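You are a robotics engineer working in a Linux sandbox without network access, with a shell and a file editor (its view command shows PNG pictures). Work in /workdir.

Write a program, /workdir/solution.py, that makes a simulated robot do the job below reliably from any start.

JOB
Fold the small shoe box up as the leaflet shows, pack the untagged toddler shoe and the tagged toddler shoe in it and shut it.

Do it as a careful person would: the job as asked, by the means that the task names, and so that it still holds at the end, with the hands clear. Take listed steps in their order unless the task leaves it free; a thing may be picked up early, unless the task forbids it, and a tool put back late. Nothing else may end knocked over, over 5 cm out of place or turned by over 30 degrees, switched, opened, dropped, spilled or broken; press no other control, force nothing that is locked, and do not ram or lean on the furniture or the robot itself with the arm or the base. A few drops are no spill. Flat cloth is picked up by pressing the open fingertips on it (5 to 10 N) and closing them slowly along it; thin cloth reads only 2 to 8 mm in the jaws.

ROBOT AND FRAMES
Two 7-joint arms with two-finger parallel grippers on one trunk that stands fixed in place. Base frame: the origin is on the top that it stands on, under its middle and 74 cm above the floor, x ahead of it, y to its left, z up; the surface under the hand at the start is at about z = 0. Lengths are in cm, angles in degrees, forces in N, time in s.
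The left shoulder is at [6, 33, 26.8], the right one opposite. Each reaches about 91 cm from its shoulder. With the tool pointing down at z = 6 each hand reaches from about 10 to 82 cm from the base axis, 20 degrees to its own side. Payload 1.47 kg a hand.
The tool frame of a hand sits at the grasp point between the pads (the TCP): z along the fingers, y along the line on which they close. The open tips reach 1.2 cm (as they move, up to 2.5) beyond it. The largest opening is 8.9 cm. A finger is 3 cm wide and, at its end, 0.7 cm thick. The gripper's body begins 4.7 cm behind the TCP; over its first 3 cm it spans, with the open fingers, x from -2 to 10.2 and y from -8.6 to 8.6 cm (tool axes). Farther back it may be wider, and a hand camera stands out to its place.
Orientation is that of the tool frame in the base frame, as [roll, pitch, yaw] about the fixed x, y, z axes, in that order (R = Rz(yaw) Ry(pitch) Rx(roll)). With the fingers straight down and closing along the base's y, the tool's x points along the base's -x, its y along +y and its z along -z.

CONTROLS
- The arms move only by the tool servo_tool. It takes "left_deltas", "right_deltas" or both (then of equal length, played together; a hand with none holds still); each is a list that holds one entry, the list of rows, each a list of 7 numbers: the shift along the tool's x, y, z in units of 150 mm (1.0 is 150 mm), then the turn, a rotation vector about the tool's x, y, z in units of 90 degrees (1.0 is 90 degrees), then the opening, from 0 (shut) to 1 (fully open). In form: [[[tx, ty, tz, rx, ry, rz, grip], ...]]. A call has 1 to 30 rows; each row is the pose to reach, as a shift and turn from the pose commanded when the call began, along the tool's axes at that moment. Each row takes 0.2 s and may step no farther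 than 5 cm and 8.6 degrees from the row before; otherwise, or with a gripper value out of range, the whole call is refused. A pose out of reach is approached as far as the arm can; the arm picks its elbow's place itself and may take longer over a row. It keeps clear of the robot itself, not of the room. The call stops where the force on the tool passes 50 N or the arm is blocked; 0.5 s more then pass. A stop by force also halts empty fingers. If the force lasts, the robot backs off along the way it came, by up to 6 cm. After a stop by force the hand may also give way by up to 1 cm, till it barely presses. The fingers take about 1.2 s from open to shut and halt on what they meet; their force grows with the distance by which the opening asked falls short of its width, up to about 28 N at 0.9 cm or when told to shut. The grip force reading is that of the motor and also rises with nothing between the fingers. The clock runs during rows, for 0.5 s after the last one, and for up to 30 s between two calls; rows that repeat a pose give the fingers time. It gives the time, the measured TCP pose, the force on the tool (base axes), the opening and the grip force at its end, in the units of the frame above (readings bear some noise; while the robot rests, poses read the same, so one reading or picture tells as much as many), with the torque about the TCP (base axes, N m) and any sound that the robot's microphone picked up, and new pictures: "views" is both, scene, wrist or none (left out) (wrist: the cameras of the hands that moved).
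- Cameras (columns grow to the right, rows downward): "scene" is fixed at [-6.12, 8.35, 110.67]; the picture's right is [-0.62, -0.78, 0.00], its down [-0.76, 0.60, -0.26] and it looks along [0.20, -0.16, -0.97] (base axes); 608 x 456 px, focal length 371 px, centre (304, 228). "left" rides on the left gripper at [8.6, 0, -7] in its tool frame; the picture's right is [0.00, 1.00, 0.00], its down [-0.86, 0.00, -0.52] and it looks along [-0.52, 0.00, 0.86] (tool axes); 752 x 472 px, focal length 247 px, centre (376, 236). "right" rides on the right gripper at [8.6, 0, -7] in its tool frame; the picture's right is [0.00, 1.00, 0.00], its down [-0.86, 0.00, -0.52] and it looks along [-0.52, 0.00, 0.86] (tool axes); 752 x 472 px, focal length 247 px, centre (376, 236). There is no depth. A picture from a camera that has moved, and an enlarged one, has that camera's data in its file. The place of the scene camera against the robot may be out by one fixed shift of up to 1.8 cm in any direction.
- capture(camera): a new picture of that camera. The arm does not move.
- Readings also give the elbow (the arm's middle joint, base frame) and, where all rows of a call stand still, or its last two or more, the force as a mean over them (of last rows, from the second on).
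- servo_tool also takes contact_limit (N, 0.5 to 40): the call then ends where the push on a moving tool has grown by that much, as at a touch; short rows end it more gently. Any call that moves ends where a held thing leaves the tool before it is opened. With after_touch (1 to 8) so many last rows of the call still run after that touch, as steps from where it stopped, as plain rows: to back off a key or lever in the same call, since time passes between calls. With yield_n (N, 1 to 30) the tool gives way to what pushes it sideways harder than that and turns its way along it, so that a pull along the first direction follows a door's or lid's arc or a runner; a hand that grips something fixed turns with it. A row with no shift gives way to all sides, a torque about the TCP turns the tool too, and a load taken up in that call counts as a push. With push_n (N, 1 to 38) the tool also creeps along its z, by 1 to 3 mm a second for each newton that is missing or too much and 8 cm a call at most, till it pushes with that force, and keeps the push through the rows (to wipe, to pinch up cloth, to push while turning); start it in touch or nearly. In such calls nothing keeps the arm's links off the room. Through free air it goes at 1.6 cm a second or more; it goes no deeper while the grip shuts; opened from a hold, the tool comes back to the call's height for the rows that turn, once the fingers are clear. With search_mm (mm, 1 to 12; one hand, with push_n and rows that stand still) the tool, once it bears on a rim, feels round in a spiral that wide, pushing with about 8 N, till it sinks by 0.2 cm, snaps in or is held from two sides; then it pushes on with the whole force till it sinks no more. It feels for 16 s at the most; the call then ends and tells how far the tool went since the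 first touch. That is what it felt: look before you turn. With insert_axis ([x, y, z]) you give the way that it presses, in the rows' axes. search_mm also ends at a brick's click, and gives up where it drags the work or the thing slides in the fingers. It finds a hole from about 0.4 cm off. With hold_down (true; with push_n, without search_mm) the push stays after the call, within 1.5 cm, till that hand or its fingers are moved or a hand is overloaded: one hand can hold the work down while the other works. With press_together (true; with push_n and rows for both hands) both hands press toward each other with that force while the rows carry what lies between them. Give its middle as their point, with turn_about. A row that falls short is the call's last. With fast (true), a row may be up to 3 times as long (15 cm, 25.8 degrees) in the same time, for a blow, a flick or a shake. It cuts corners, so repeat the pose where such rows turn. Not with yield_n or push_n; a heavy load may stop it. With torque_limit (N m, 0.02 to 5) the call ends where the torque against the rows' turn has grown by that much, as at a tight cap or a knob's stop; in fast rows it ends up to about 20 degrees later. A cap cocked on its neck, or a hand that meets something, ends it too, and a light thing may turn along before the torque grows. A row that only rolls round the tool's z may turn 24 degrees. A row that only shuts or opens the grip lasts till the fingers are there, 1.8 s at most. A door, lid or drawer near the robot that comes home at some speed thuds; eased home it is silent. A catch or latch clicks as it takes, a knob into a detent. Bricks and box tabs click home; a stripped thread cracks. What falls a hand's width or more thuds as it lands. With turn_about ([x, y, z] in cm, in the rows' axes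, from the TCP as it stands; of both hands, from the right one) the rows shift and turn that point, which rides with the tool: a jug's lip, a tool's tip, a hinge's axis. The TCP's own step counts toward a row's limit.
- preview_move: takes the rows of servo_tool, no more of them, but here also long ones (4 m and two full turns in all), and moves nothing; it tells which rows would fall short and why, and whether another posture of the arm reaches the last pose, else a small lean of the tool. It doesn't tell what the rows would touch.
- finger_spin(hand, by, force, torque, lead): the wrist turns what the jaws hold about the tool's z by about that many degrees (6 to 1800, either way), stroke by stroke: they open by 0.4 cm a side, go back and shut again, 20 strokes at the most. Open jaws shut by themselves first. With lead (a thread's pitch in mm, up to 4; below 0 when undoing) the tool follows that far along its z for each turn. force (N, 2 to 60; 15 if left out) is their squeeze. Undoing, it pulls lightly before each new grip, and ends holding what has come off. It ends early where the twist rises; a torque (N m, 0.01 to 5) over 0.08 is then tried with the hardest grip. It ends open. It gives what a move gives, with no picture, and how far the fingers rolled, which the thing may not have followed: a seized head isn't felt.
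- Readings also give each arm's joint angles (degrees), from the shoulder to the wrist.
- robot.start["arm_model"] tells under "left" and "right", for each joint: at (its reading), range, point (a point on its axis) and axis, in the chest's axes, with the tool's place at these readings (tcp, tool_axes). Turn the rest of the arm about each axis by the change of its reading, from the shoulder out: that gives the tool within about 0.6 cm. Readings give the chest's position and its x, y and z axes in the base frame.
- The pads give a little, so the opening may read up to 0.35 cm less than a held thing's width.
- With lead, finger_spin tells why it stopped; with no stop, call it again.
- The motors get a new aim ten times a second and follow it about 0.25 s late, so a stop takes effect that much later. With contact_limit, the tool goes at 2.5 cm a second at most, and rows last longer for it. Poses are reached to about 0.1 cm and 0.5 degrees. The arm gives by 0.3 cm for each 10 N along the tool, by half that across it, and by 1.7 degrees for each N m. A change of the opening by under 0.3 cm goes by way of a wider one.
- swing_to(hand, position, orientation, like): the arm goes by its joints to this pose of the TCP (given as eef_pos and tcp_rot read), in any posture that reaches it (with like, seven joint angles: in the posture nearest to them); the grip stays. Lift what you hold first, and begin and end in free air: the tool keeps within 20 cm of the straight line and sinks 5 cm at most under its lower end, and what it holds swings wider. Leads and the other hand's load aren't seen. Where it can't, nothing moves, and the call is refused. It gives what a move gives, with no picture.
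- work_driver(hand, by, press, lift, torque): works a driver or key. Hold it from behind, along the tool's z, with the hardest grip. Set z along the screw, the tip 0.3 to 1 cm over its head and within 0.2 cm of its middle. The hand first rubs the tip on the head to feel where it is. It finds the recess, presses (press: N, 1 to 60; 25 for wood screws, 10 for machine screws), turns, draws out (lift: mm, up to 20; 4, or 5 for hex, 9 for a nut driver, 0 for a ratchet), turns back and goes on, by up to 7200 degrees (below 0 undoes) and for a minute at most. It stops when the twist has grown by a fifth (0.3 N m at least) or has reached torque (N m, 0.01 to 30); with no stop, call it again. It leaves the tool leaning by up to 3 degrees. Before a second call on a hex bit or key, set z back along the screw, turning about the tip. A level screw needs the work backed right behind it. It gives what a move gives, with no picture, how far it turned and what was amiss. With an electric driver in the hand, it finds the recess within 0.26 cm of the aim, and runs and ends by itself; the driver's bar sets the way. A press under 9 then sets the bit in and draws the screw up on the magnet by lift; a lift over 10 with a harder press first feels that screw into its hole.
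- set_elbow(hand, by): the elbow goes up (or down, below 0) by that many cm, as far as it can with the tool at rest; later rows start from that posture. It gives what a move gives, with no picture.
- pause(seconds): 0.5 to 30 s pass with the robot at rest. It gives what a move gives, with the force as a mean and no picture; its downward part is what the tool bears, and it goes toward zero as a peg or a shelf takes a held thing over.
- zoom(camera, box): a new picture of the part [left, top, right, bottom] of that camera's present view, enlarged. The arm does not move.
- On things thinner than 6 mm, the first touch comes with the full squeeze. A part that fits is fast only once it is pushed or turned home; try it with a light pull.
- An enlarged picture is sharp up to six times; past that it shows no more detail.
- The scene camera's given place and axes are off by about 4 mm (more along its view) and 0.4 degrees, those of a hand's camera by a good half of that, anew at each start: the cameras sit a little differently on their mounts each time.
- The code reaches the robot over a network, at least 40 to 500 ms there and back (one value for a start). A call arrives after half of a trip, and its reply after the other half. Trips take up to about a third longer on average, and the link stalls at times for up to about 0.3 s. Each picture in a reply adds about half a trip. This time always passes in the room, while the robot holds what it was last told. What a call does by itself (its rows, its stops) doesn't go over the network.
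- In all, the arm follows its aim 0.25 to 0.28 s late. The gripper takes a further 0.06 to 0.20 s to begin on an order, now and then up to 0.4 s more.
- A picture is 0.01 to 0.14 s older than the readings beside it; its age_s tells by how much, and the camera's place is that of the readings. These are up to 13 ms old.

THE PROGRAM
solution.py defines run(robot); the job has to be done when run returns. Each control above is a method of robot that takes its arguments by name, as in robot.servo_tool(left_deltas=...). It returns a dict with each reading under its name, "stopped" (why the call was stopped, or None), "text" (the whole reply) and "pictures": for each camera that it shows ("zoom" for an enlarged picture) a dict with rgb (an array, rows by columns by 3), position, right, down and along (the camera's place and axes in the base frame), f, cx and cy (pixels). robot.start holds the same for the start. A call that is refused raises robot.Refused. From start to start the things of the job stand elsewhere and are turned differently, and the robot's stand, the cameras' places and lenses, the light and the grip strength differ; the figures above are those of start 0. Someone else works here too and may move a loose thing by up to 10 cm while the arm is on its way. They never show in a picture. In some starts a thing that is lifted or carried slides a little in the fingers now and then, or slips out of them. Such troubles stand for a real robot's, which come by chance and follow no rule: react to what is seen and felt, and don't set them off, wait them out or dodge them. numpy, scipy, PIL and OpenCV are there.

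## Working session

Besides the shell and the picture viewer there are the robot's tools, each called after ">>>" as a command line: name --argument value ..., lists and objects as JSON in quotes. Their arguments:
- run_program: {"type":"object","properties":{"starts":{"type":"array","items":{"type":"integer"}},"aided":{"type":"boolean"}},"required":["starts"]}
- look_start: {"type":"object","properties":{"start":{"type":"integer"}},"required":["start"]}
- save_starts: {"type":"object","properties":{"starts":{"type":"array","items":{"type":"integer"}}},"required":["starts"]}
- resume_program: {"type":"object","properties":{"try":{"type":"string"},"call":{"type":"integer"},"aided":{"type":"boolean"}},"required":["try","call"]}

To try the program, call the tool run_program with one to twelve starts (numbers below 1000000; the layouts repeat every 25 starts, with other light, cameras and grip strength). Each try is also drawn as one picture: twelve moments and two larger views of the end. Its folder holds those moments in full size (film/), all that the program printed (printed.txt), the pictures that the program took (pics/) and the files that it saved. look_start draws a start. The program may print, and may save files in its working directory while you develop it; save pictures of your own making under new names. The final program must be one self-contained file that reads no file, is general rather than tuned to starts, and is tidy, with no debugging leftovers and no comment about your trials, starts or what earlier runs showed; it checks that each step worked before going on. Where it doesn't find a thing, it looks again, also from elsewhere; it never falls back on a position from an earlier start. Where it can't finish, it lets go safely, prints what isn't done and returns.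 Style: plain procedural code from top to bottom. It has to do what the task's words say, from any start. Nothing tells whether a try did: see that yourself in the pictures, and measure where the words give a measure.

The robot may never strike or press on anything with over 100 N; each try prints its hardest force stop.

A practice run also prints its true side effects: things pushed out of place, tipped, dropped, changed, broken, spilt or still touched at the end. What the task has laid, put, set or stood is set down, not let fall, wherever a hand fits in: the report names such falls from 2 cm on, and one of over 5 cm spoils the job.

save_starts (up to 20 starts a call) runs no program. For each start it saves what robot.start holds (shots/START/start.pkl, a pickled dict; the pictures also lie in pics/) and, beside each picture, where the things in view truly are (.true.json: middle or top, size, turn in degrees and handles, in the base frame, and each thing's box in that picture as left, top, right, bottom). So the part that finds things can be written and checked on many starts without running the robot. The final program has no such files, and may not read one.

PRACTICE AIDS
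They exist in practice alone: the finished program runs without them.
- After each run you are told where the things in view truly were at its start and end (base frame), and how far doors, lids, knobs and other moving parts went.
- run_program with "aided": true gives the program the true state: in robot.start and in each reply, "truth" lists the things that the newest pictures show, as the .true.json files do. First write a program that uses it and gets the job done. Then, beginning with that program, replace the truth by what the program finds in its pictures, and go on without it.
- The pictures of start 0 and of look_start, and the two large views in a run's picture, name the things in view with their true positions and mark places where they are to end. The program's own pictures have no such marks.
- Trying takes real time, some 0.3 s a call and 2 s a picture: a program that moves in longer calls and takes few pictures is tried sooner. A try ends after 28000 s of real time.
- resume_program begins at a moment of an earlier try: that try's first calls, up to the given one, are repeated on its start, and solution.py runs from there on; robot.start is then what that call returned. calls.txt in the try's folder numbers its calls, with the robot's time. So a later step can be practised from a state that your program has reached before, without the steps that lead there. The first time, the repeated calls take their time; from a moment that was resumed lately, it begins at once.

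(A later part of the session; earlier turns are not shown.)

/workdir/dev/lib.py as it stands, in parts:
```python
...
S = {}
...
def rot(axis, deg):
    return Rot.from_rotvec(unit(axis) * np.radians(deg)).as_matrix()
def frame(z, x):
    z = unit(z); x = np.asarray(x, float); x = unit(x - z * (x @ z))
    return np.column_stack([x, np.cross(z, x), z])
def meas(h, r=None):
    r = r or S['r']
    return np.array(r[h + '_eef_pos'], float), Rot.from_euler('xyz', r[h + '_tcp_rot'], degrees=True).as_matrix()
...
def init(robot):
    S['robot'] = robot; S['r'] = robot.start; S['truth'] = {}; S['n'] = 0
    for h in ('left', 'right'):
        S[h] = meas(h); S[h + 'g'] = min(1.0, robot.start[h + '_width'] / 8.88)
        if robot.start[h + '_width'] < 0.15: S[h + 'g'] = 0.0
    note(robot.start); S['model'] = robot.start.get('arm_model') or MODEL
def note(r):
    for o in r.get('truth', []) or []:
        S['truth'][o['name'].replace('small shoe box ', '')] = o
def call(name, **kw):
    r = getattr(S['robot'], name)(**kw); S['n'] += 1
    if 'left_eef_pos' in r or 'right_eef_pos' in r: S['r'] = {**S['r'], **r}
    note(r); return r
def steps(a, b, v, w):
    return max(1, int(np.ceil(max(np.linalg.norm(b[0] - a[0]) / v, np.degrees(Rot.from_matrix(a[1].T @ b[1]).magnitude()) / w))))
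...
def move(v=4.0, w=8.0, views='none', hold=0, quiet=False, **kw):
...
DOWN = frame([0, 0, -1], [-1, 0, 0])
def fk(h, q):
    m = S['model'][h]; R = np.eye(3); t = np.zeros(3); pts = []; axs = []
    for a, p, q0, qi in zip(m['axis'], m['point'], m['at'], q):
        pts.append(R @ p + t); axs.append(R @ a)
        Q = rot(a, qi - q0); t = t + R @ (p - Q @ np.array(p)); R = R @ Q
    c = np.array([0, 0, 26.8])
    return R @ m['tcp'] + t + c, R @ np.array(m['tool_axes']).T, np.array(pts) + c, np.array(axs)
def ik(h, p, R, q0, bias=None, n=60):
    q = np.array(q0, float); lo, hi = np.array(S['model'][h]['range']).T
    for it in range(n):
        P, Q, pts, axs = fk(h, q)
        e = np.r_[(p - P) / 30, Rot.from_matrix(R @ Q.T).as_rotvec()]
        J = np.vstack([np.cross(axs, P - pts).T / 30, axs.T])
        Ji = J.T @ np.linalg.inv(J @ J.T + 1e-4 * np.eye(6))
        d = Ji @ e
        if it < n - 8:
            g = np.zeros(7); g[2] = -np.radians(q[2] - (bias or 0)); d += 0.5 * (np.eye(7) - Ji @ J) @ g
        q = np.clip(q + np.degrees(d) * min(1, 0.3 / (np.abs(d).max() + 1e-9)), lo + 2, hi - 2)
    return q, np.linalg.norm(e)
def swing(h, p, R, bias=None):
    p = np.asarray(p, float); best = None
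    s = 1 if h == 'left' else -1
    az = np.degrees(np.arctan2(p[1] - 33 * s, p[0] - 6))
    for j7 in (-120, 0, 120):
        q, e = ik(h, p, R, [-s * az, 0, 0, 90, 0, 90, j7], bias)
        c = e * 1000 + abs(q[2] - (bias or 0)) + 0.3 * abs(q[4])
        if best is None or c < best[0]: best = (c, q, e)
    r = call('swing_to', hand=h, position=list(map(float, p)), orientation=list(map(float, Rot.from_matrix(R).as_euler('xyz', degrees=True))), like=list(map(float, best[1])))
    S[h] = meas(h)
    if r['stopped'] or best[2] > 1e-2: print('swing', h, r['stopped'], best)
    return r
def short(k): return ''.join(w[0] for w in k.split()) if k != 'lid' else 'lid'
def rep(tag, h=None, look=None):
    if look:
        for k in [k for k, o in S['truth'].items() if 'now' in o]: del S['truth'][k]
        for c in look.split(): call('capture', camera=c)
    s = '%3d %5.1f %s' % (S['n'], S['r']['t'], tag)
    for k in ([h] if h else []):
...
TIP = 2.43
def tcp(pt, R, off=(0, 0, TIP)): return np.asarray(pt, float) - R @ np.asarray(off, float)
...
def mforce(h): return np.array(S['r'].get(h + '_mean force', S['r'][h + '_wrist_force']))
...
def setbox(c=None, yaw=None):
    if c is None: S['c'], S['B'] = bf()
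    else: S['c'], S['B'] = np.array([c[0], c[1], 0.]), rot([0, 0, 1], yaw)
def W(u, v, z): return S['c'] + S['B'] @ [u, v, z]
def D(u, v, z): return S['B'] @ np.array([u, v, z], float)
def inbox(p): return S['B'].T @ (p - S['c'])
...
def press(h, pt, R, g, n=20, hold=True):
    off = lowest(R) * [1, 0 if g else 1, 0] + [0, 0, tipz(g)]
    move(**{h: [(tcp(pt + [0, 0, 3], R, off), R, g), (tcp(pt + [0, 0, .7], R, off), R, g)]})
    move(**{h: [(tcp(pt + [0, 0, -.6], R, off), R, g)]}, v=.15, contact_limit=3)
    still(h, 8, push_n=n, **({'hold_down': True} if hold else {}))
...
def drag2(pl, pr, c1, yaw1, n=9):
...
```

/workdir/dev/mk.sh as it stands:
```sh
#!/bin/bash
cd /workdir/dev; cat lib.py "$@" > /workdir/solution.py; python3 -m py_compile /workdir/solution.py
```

>>> run_program --starts '[1]' --aided true

```text
start 1: the program ran to its end; ended at 89 s after 46 calls; force stops 0; side effects: baby box is still touched; picture: runs/014_start1/film.png
truly, at the start (base frame, cm): small shoe box middle [24.3, 4.8, 0.1], turned 169.0 degrees; untagged toddler shoe middle [24.7, 33.3, 2.6], turned 138.0 degrees; small shoe box inside top [24.3, 4.4, 0.2], turned 169.0 degrees; tagged toddler shoe middle [25.0, -42.8, 2.6], turned -26.0 degrees; box leaflet middle [48.7, -28.1, 13.3], turned -102.0 degrees; small shoe box left lid wing middle [30.5, -14.5, 0.1], turned to 0.0 degrees (shut 90.0, open 0.0); small shoe box left back ear middle [32.9, -5.7, 0.1], turned to 0.0 degrees (shut 90.0, open 0.0); small shoe box left inner wall middle [42.1, 1.5, 0.1], turned to 0.0 degrees (shut 90.0, open 0.0); small shoe box left wall top middle [38.8, 2.1, 0.1], turned to 0.0 degrees (shut 90.0, open 0.0); small shoe box left outer wall middle [35.4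, 2.7, 0.1], turned to -0.0 degrees (shut 90.0, open 0.0); small shoe box lid middle [21.0, -12.5, 0.1], turned to -0.0 degrees (shut 90.0, open 0.0); small shoe box back wall middle [22.7, -3.9, 0.1], turned to -0.0 degrees (shut 90.0, open 0.0); small shoe box left front ear middle [36.2, 11.5, 0.1], turned to -0.0 degrees (shut 90.0, open 0.0); small shoe box tuck flap middle [19.5, -20.9, 0.1], turned to -0.0 degrees (shut 90.0, open 0.0); small shoe box front wall middle [26.0, 13.5, 0.1], turned to 0.0 degrees (shut 90.0, open 0.0); packed blue carton middle [54.7, 41.5, 11.0], turned -92.0 degrees
truly, at the end (base frame, cm): small shoe box middle [24.5, 10.4, 0.1], turned 178.0 degrees; untagged toddler shoe middle [24.7, 33.3, 2.6], turned 138.0 degrees; small shoe box inside top [24.4, 10.0, 0.2], turned 178.0 degrees; tagged toddler shoe middle [25.0, -42.8, 2.6], turned -26.0 degrees; small shoe box front wall middle [24.7, 19.2, 0.1], turned to 0.1 degrees (shut 90.0, open 0.0); small shoe box right outer wall middle [13.2, 10.7, 0.1], turned to 0.0 degrees (shut 90.0, open 0.0); small shoe box right front ear middle [14.4, 19.5, 0.1], turned to 0.0 degrees (shut 90.0, open 0.0); small shoe box left outer wall middle [35.7, 10.0, 0.1], turned to 0.0 degrees (shut 90.0, open 0.0); small shoe box left front ear middle [35.1, 18.8, 0.1], turned to 0.0 degrees (shut 90.0, open 0.0); small shoe box back wall middle [24.2, 1.5, 0.1], turned to -0.0 degrees (shut 90.0, open 0.0); small shoe box right wall top middle [9.7, 10.9, 0.1], turned to -0.0 degrees (shut 90.0, open 0.0); small shoe box left wall top middle [39.2, 9.9, 0.1], turned to 0.0 degrees (shut 90.0, open 0.0); small shoe box right back ear middle [13.8, 2.0, 0.1], turned to 0.2 degrees (shut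 90.0, open 0.0); small shoe box left back ear middle [34.5, 1.3, 0.1], turned to 0.1 degrees (shut 90.0, open 0.0); small shoe box right inner wall middle [6.4, 11.0, 0.1], turned to -0.0 degrees (shut 90.0, open 0.0); small shoe box left inner wall middle [42.6, 9.8, 0.1], turned to 0.0 degrees (shut 90.0, open 0.0)
truly, parts that move: small shoe box left lid wing turns from 90 (shut) to 0 (open) degrees: 0 at the start, 0 to 0.3 on the way, 0.3 at the end; small shoe box left back ear turns from 90 (shut) to 0 (open) degrees: 0 at the start, 0 to 0.1 on the way, 0.1 at the end; small shoe box left inner wall turns from 90 (shut) to 0 (open) degrees: 0 at the start, 0 to 0 on the way, 0 at the end; small shoe box left wall top turns from 90 (shut) to 0 (open) degrees: 0 at the start, 0 to 0 on the way, 0 at the end; small shoe box left outer wall turns from 90 (shut) to 0 (open) degrees: -0 at the start, -0 to -0 on the way, 0 at the end; small shoe box lid turns from 90 (shut) to 0 (open) degrees: -0 at the start, -0 to 6.3 on the way, -0 at the end; small shoe box back wall turns from 90 (shut) to 0 (open) degrees: -0 at the start, -0.1 to -0 on the way, -0 at the end; small shoe box left front ear turns from 90 (shut) to 0 (open) degrees: -0 at the start, -0 to 0.1 on the way, 0 at the end
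[24.6  9.5  0. ] [-1.    0.06]
[24.2 10.4  0. ] [-1.    0.03]
  ! 18 left stopped in row 1 (left hand): the arm was blocked (forearm on something outside); the commanded pose is now th err 11.60 41.4 [24.26 19.6  14.05] [ 0.7 -0.5 -0.6] 
  ! 21 left stopped in row 1 (left hand): the arm was blocked (forearm on something outside); the commanded pose is now th err 3.41 12.9 [24.33 14.8   5.8 ] [ 0.2  0.5 -0.3] 
  ! 22 left  err 3.13 0.3 [24.38 13.56  2.93] [-8.4  6.6 29.5] left joints allow a turn about the tool's z of: [330.0, -90.0] | hardest press of base, trunk or arm so far: 138 N | stops so far: 2
 22  51.0 hold p[24.38 13.56  2.93] F[-8.4  6.6 29.5] w0.00
 26  59.3 edge [29.22  0.01] F[8.13 4.7 ] box[24.4, 10.3, 0.1] 178.0 t0 
 28  62.8 tuck [28.72  2.63] F[10.19  1.43] box[24.4, 10.5, 0.1] 178.0 t0 lid=4 tf=13
 30  64.7 a12 [27.98  4.53] F[4.4  0.97] box[24.4, 10.5, 0.1] 178.0 t0 lid=6 tf=28
 32  67.2 a20 [26.97  7.73] F[ 0.12 -0.14] box[24.4, 10.4, 0.1] 178.0 t0 tf=9
 34  69.9 a30 [25.27 11.3 ] F[0.21 0.01] box[24.4, 10.4, 0.1] 178.0 t0 tf=9
 36  73.5 a45 [21.73 15.94] F[-0.02  0.16] box[24.4, 10.4, 0.1] 178.0 t0 tf=9
 38  77.1 a60 [17.06 19.5 ] F[ 0.29 -0.13] box[24.5, 10.4, 0.1] 178.0 t0 
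 40  80.8 a75 [11.63 21.82] F[0.28 0.04] box[24.5, 10.4, 0.1] 178.0 t0 
 42  83.1 a90 [ 5.88 20.54] F[-0.15 -0.56] box[24.5, 10.4, 0.1] 178.0 t0 
 44  85.0 a100 [ 2.29 20.38] F[-0.03 -0.12] box[24.5, 10.4, 0.1] 178.0 t0 
 46  88.9 free [25.02 21.99] F[ 0.29 -0.03] box[24.5, 10.4, 0.1] 178.0 t0
```

```bash
cd /workdir
python3 - <<'EOF'
import pickle,numpy as np,cv2
out=[]
for s in (0,1,3,6):
    d=pickle.load(open(f'shots/{s}/start.pkl','rb')); j=d['pictures']['scene']
    k=4; X,Y=np.meshgrid(np.arange(80,-30,-1/k),np.arange(100,-80,-1/k),indexing='ij')
    P=np.stack([X,Y,0*X],-1)-j['position']; z=P@j['along']
    w=cv2.remap(j['rgb'][...,::-1].copy(),(j['f']*(P@j['right'])/z+j['cx']-.5).astype('f'),(j['f']*(P@j['down'])/z+j['cy']-.5).astype('f'),cv2.INTER_LINEAR)
    for x in range(-20,80,10):
        cv2.line(w,(0,(80-x)*k),(720,(80-x)*k),(255,255,0),1); cv2.putText(w,str(x),(0,(80-x)*k),0,.4,(0,0,255))
    for y in range(-70,100,10):
        cv2.line(w,((100-y)*k,0),((100-y)*k,440),(255,255,0),1); cv2.putText(w,str(y),((100-y)*k,12),0,.4,(0,0,255))
    out.append(w)
cv2.imwrite('m.png',np.vstack([np.hstack(out[:2]),np.hstack(out[2:])]))
EOF
```

```text
(no output)
```

View /workdir/m.png

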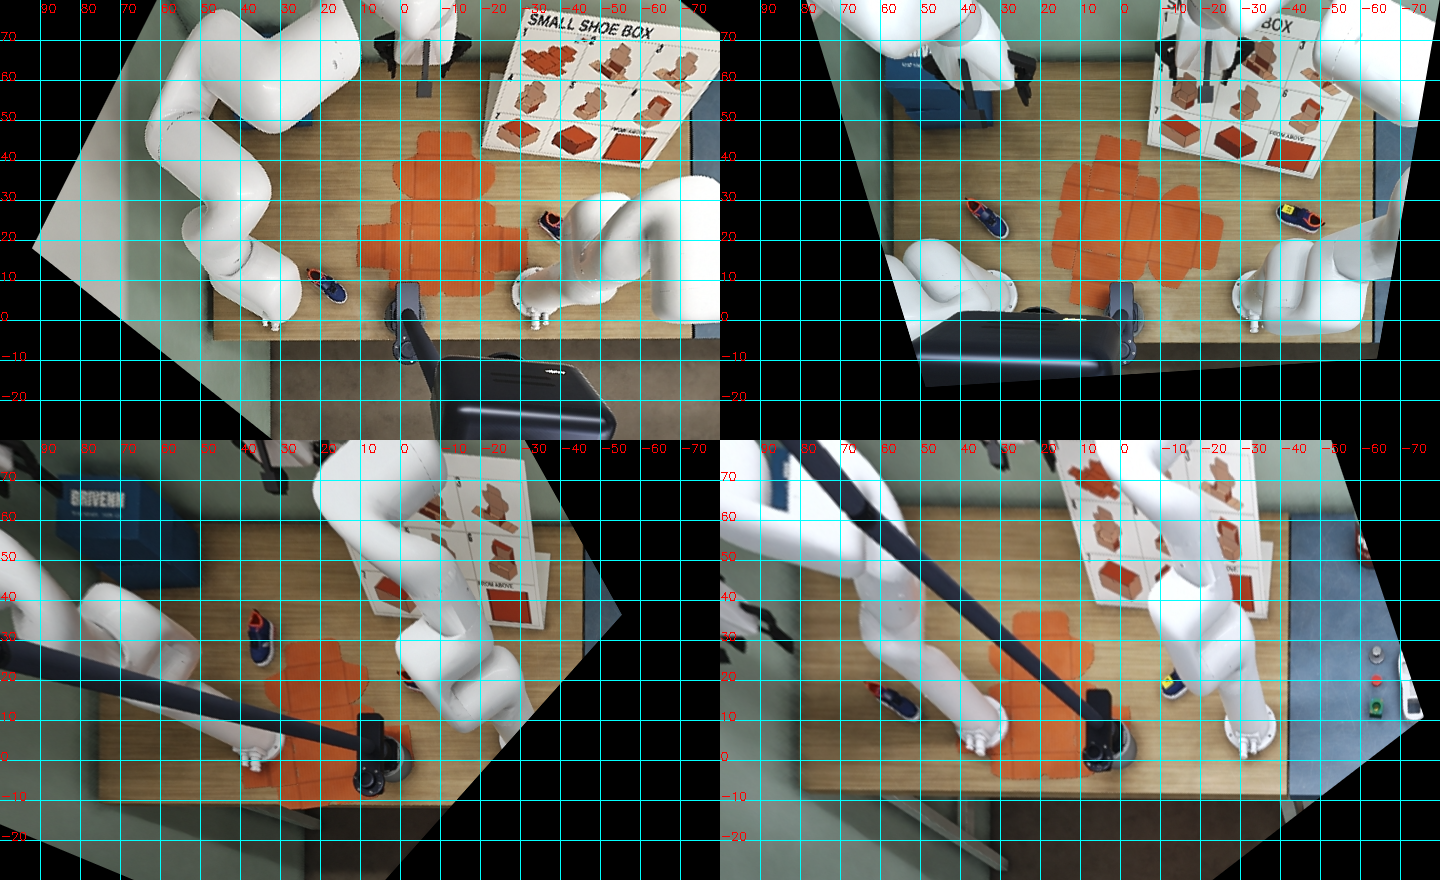

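```bash
cd /workdir
cd dev; python3 - <<'EOF'
s=open('lib.py').read()
a=s.index("def fk(h, q):"); b=s.index("def short(k)")
s=s[:a]+'''def fk(h, q):
    m = S['model'][h]; R = np.eye(3); t = np.array([0, 0, 26.8]); pts = []; axs = []
    A = np.array(m['axis']); Qs = Rot.from_rotvec(A * np.radians(np.array(q) - m['at'])[:, None]).as_matrix()
    for a, p, Q in zip(A, np.array(m['point']), Qs):
        pts.append(R @ p + t); axs.append(R @ a); t = t + R @ (p - Q @ p); R = R @ Q
    return R @ m['tcp'] + t, R @ np.array(m['tool_axes']).T, np.array(pts), np.array(axs)
def ik(h, p, R, q0, free=range(7), n=25):
    q = np.array(q0, float); lo, hi = np.array(S['model'][h]['range']).T; free = list(free)
    for it in range(n):
        P, Q, pts, axs = fk(h, q)
        e = np.r_[(p - P) / 30, Rot.from_matrix(R @ Q.T).as_rotvec()]
        if np.linalg.norm(e) < 1e-3: break
        J = np.vstack([np.cross(axs, P - pts).T / 30, axs.T])[:, free]
        d = J.T @ np.linalg.solve(J @ J.T + 1e-4 * np.eye(6), e)
        q[free] += np.degrees(d) * min(1, 0.4 / (np.abs(d).max() + 1e-9)); q = np.clip(q, lo + 2, hi - 2)
    return q, np.linalg.norm(e)
def postures(h, p, R):
    s = 1 if h == 'left' else -1; wr = p - R[:, 2] * 15
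    az = -s * np.degrees(np.arctan2(wr[1] - 33 * s, wr[0] - 6)); out = []
    for j7 in (-110, 110):
        q, e = ik(h, p, R, [az, 0, 0, 120, 0, 60, j7], (0, 1, 3, 4, 5, 6), 40)
        if e > 1e-2: continue
        for sg in (1, -1):
            r = q.copy()
            for j3 in range(0, 91, 10):
                r[2] = sg * j3; r, e = ik(h, p, R, r, (0, 1, 3, 4, 5, 6))
                if e < 1e-2: out.append(r.copy())
    return out
def swing(h, p, R, ymax=31):
    p = np.asarray(p, float)
    cost = lambda q: abs(q[2]) + 0.3 * abs(q[4]) + (50 * max(0, fk(h, q)[2][3, 1] - ymax) if h == 'left' else 0) + 2 * max(0, abs(q[6]) - 150)
    q = min(postures(h, p, R), key=cost)
    r = call('swing_to', hand=h, position=list(map(float, p)), orientation=list(map(float, Rot.from_matrix(R).as_euler('xyz', degrees=True))), like=list(map(float, q)))
    S[h] = meas(h)
    if r['stopped'] or np.abs(q - r[h + '_joint angles']).max() > 8: print('swing', h, r['stopped'], q, r[h + '_joint angles'])
    return r
'''+s[b:]
s=s.replace("    note(r); return r\n","""    note(r)
    with open('log.jsonl', 'a') as f: f.write(json.dumps({'n': S['n'], 'name': name, 'kw': kw, 'r': {k: v for k, v in r.items() if k not in ('pictures',)}}, default=lambda o: np.asarray(o).tolist()) + '\\n')
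    return r
""")
open('lib.py','w').write(s)
EOF
cat > e9.py <<'EOF'
def run(robot):
    init(robot); setbox((24.2,10.4),178.3)
    Rl=frame(D(.3,.2,-.93),D(-1,0,0))
    swing('left',W(-6,-1,10),Rl)
    press('left',W(-3,0,.17),Rl,0,14); rep('hold','left')
    R0=frame([0,0,-1],D(0,1,0)); off=np.array([-1.5,0,TIP])
    def T(v,z,t=0):
        R=rot(D(1,0,0),-t)@R0
        return (tcp(W(0,v,z),R,off),R,0)
    swing('right',*T(30.3,8)[:2])
    here=lambda:inbox(meas('right')[0]+meas('right')[1]@off)
    def st(tag): rep('%s %s F%s'%(tag,here()[1:],(S['B'].T@mforce('right'))[1:]),None,'scene')
    move(right=[T(30.3,.6)],hold=2); move(right=[T(30.3,-.6)],v=.1,contact_limit=1.5); z0=here()[2]
    move(right=[T(29.7,z0-.06),T(29.1,z0-.06)],v=.15,hold=2); st('edge')
    P=lambda c,r,a,t=0:T(c+r*np.cos(np.radians(a)),r*np.sin(np.radians(a)),t)
    move(right=[P(23.3,5.8,a) for a in range(5,36,5)],v=.3,hold=2); st('tuck')
    move(right=[T(27.2,3.2,20),T(25.8,2.8,40)],v=.3,w=4,hold=2); st('tilt'); print(S['right'][1][:,2]@D(0,1,0))
    for a in (15,25,40,55,70):
        move(right=[P(5.7,20,a,40)],v=1,hold=2); st('a%d'%a)
    for a in (85,100):
        move(right=[P(5.7,19,a,30)],v=1,hold=2); st('a%d'%a)
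    move(right=[P(5.7,21,80,30),T(22,22,20)],v=2,hold=4); st('free')
EOF
./mk.sh e9.py
```

```text
(no output)
```

>>> resume_program --try "014_start1" --call 17 --aided true

```text
start 1: the program ran to its end; ended at 74 s after 29 calls; force stops 0; side effects: baby box is still touched; picture: runs/015_start1/film.png
truly, at the start (base frame, cm): small shoe box middle [24.3, 4.8, 0.1], turned 169.0 degrees; untagged toddler shoe middle [24.7, 33.3, 2.6], turned 138.0 degrees; small shoe box inside top [24.3, 4.4, 0.2], turned 169.0 degrees; tagged toddler shoe middle [25.0, -42.8, 2.6], turned -26.0 degrees; box leaflet middle [48.7, -28.1, 13.3], turned -102.0 degrees; small shoe box left lid wing middle [30.5, -14.5, 0.1], turned to 0.0 degrees (shut 90.0, open 0.0); small shoe box left back ear middle [32.9, -5.7, 0.1], turned to 0.0 degrees (shut 90.0, open 0.0); small shoe box left inner wall middle [42.1, 1.5, 0.1], turned to 0.0 degrees (shut 90.0, open 0.0); small shoe box left wall top middle [38.8, 2.1, 0.1], turned to 0.0 degrees (shut 90.0, open 0.0); small shoe box left outer wall middle [35.4, 2.7, 0.1], turned to -0.0 degrees (shut 90.0, open 0.0); small shoe box lid middle [21.0, -12.5, 0.1], turned to -0.0 degrees (shut 90.0, open 0.0); small shoe box back wall middle [22.7, -3.9, 0.1], turned to -0.0 degrees (shut 90.0, open 0.0); small shoe box left front ear middle [36.2, 11.5, 0.1], turned to -0.0 degrees (shut 90.0, open 0.0); small shoe box tuck flap middle [19.5, -20.9, 0.1], turned to -0.0 degrees (shut 90.0, open 0.0); small shoe box front wall middle [26.0, 13.5, 0.1], turned to 0.0 degrees (shut 90.0, open 0.0); packed blue carton middle [54.7, 41.5, 11.0], turned -92.0 degrees
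truly, at the end (base frame, cm): small shoe box middle [24.3, 10.4, 0.1], turned 178.0 degrees; untagged toddler shoe middle [24.7, 33.3, 2.6], turned 138.0 degrees; small shoe box inside top [24.3, 10.0, 0.2], turned 178.0 degrees; tagged toddler shoe middle [25.0, -42.8, 2.6], turned -26.0 degrees; small shoe box back wall middle [24.0, 1.5, 0.1], turned to 0.0 degrees (shut 90.0, open 0.0); small shoe box left outer wall middle [35.6, 10.0, 0.1], turned to 0.0 degrees (shut 90.0, open 0.0); small shoe box front wall middle [24.6, 19.2, 0.1], turned to 0.0 degrees (shut 90.0, open 0.0); small shoe box left back ear middle [34.4, 1.3, 0.1], turned to 0.2 degrees (shut 90.0, open 0.0); small shoe box left front ear middle [34.9, 18.8, 0.1], turned to 0.1 degrees (shut 90.0, open 0.0); small shoe box left wall top middle [39.0, 9.9, 0.1], turned to -0.0 degrees (shut 90.0, open 0.0); small shoe box right outer wall middle [13.0, 10.7, 0.1], turned to 0.0 degrees (shut 90.0, open 0.0); small shoe box right back ear middle [13.6, 2.0, 0.1], turned to 0.1 degrees (shut 90.0, open 0.0); small shoe box right front ear middle [14.2, 19.4, 0.1], turned to 0.0 degrees (shut 90.0, open 0.0); small shoe box left inner wall middle [42.4, 9.8, 0.1], turned to -0.0 degrees (shut 90.0, open 0.0); small shoe box right wall top middle [9.6, 10.9, 0.1], turned to -0.0 degrees (shut 90.0, open 0.0); small shoe box lid middle [23.7, -7.3, 0.1], turned to 0.1 degrees (shut 90.0, open 0.0)
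truly, parts that move: small shoe box left lid wing turns from 90 (shut) to 0 (open) degrees: 0 at the start, 0 to 0.4 on the way, 0.4 at the end; small shoe box left back ear turns from 90 (shut) to 0 (open) degrees: 0 at the start, 0 to 0.2 on the way, 0.2 at the end; small shoe box left inner wall turns from 90 (shut) to 0 (open) degrees: 0 at the start, 0 to 0 on the way, -0 at the end; small shoe box left wall top turns from 90 (shut) to 0 (open) degrees: 0 at the start, 0 to 0 on the way, -0 at the end; small shoe box left outer wall turns from 90 (shut) to 0 (open) degrees: -0 at the start, -0 to -0 on the way, 0 at the end; small shoe box lid turns from 90 (shut) to 0 (open) degrees: -0 at the start, -0 to 0.1 on the way, 0.1 at the end; small shoe box back wall turns from 90 (shut) to 0 (open) degrees: -0 at the start, -0.1 to -0 on the way, 0 at the end; small shoe box left front ear turns from 90 (shut) to 0 (open) degrees: -0 at the start, -0 to 0.1 on the way, 0.1 at the end
  4  39.6 hold p[26.53 10.11  2.87] F[-0.4  3.  15.1] w0.01
  9  47.9 edge [29.14  0.01] F[2.19 3.95] box[24.3, 10.4, 0.1] 178.0 t0 
 11  51.9 tuck [28.13  3.26] F[0.07 0.5 ] box[24.3, 10.4, 0.1] 178.0 t0 
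  ! 12 right  err 0.27 3.8 [ 23.43 -18.32   3.83] [ 0.  -0.4  1. ] right hand out of reach, approached as far as the arm can: row 11 (row 11: the arm would meet the robot's body; short by 0.2 cm and 4.0 degrees) | right joints allow a turn about the tool's z of: [40.
 13  56.2 tilt [26.08  2.75] F[0.07 0.5 ] box[24.3, 10.4, 0.1] 178.0 t0 
-0.5906047680762809
  ! 14 right  err 1.54 2.2 [ 23.55 -17.92   4.67] [-0.2 -0.4 -0.1] right hand out of reach, approached as far as the arm can: row 2 (row 2: joint 4 at its end (1 is at the shoulder); short by 0.7 cm and 1.0 degrees) | right joints allow a turn about the tool's z of: 
 15  57.3 a15 [25.65  3.67] F[0.07 0.5 ] box[24.3, 10.4, 0.1] 178.0 t0 
  ! 16 right  err 4.26 2.3 [ 23.63 -17.55   5.34] [-0.3 -0.3 -0.1] right hand out of reach, approached as far as the arm can: row 2 (row 2: joint 4 at its end (1 is at the shoulder); short by 1.0 cm and 0.0 degrees) | right joints allow a turn about the tool's z of: 
 17  58.4 a25 [25.28  4.33] F[0.07 0.5 ] box[24.3, 10.4, 0.1] 178.0 t0 
  ! 18 right  err 7.90 1.8 [ 23.75 -16.88   6.7 ] [ 0.3  0.4 -0.3] right hand out of reach, approached as far as the arm can: row 2 (row 2: the arm would meet the robot's body; short by 0.4 cm and 0.0 degrees) | right joints allow a turn about the tool's z of: [40.0,
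 19  59.5 a40 [24.6   5.72] F[0.07 0.5 ] box[24.3, 10.4, 0.1] 178.0 t0 
  ! 20 right  err 12.86 1.9 [ 23.76 -16.89   6.78] [-0.3 -0.2 -0.2] right hand out of reach, approached as far as the arm can: row 1 (row 1: the arm would meet the robot's body; short by 0.9 cm and 0.0 degrees) | right joints allow a turn about the tool's z of: [30.0,
 21  60.5 a55 [24.61  5.8 ] F[0.07 0.5 ] box[24.3, 10.4, 0.1] 178.0 t0 
 23  65.5 a70 [12.58 18.8 ] F[0.07 0.27] box[24.3, 10.4, 0.1] 178.0 t0 
 25  67.8 a85 [ 7.28 18.89] F[-0.16  0.19] box[24.3, 10.4, 0.1] 178.0 t0 
 27  69.9 a100 [ 2.34 18.82] F[-0.12 -0.05] box[24.3, 10.4, 0.1] 178.0 t0 
 29  73.6 free [21.89 22.01] F[ 0.27 -0.13] box[24.3, 10.4, 0.1] 178.0 t0
```

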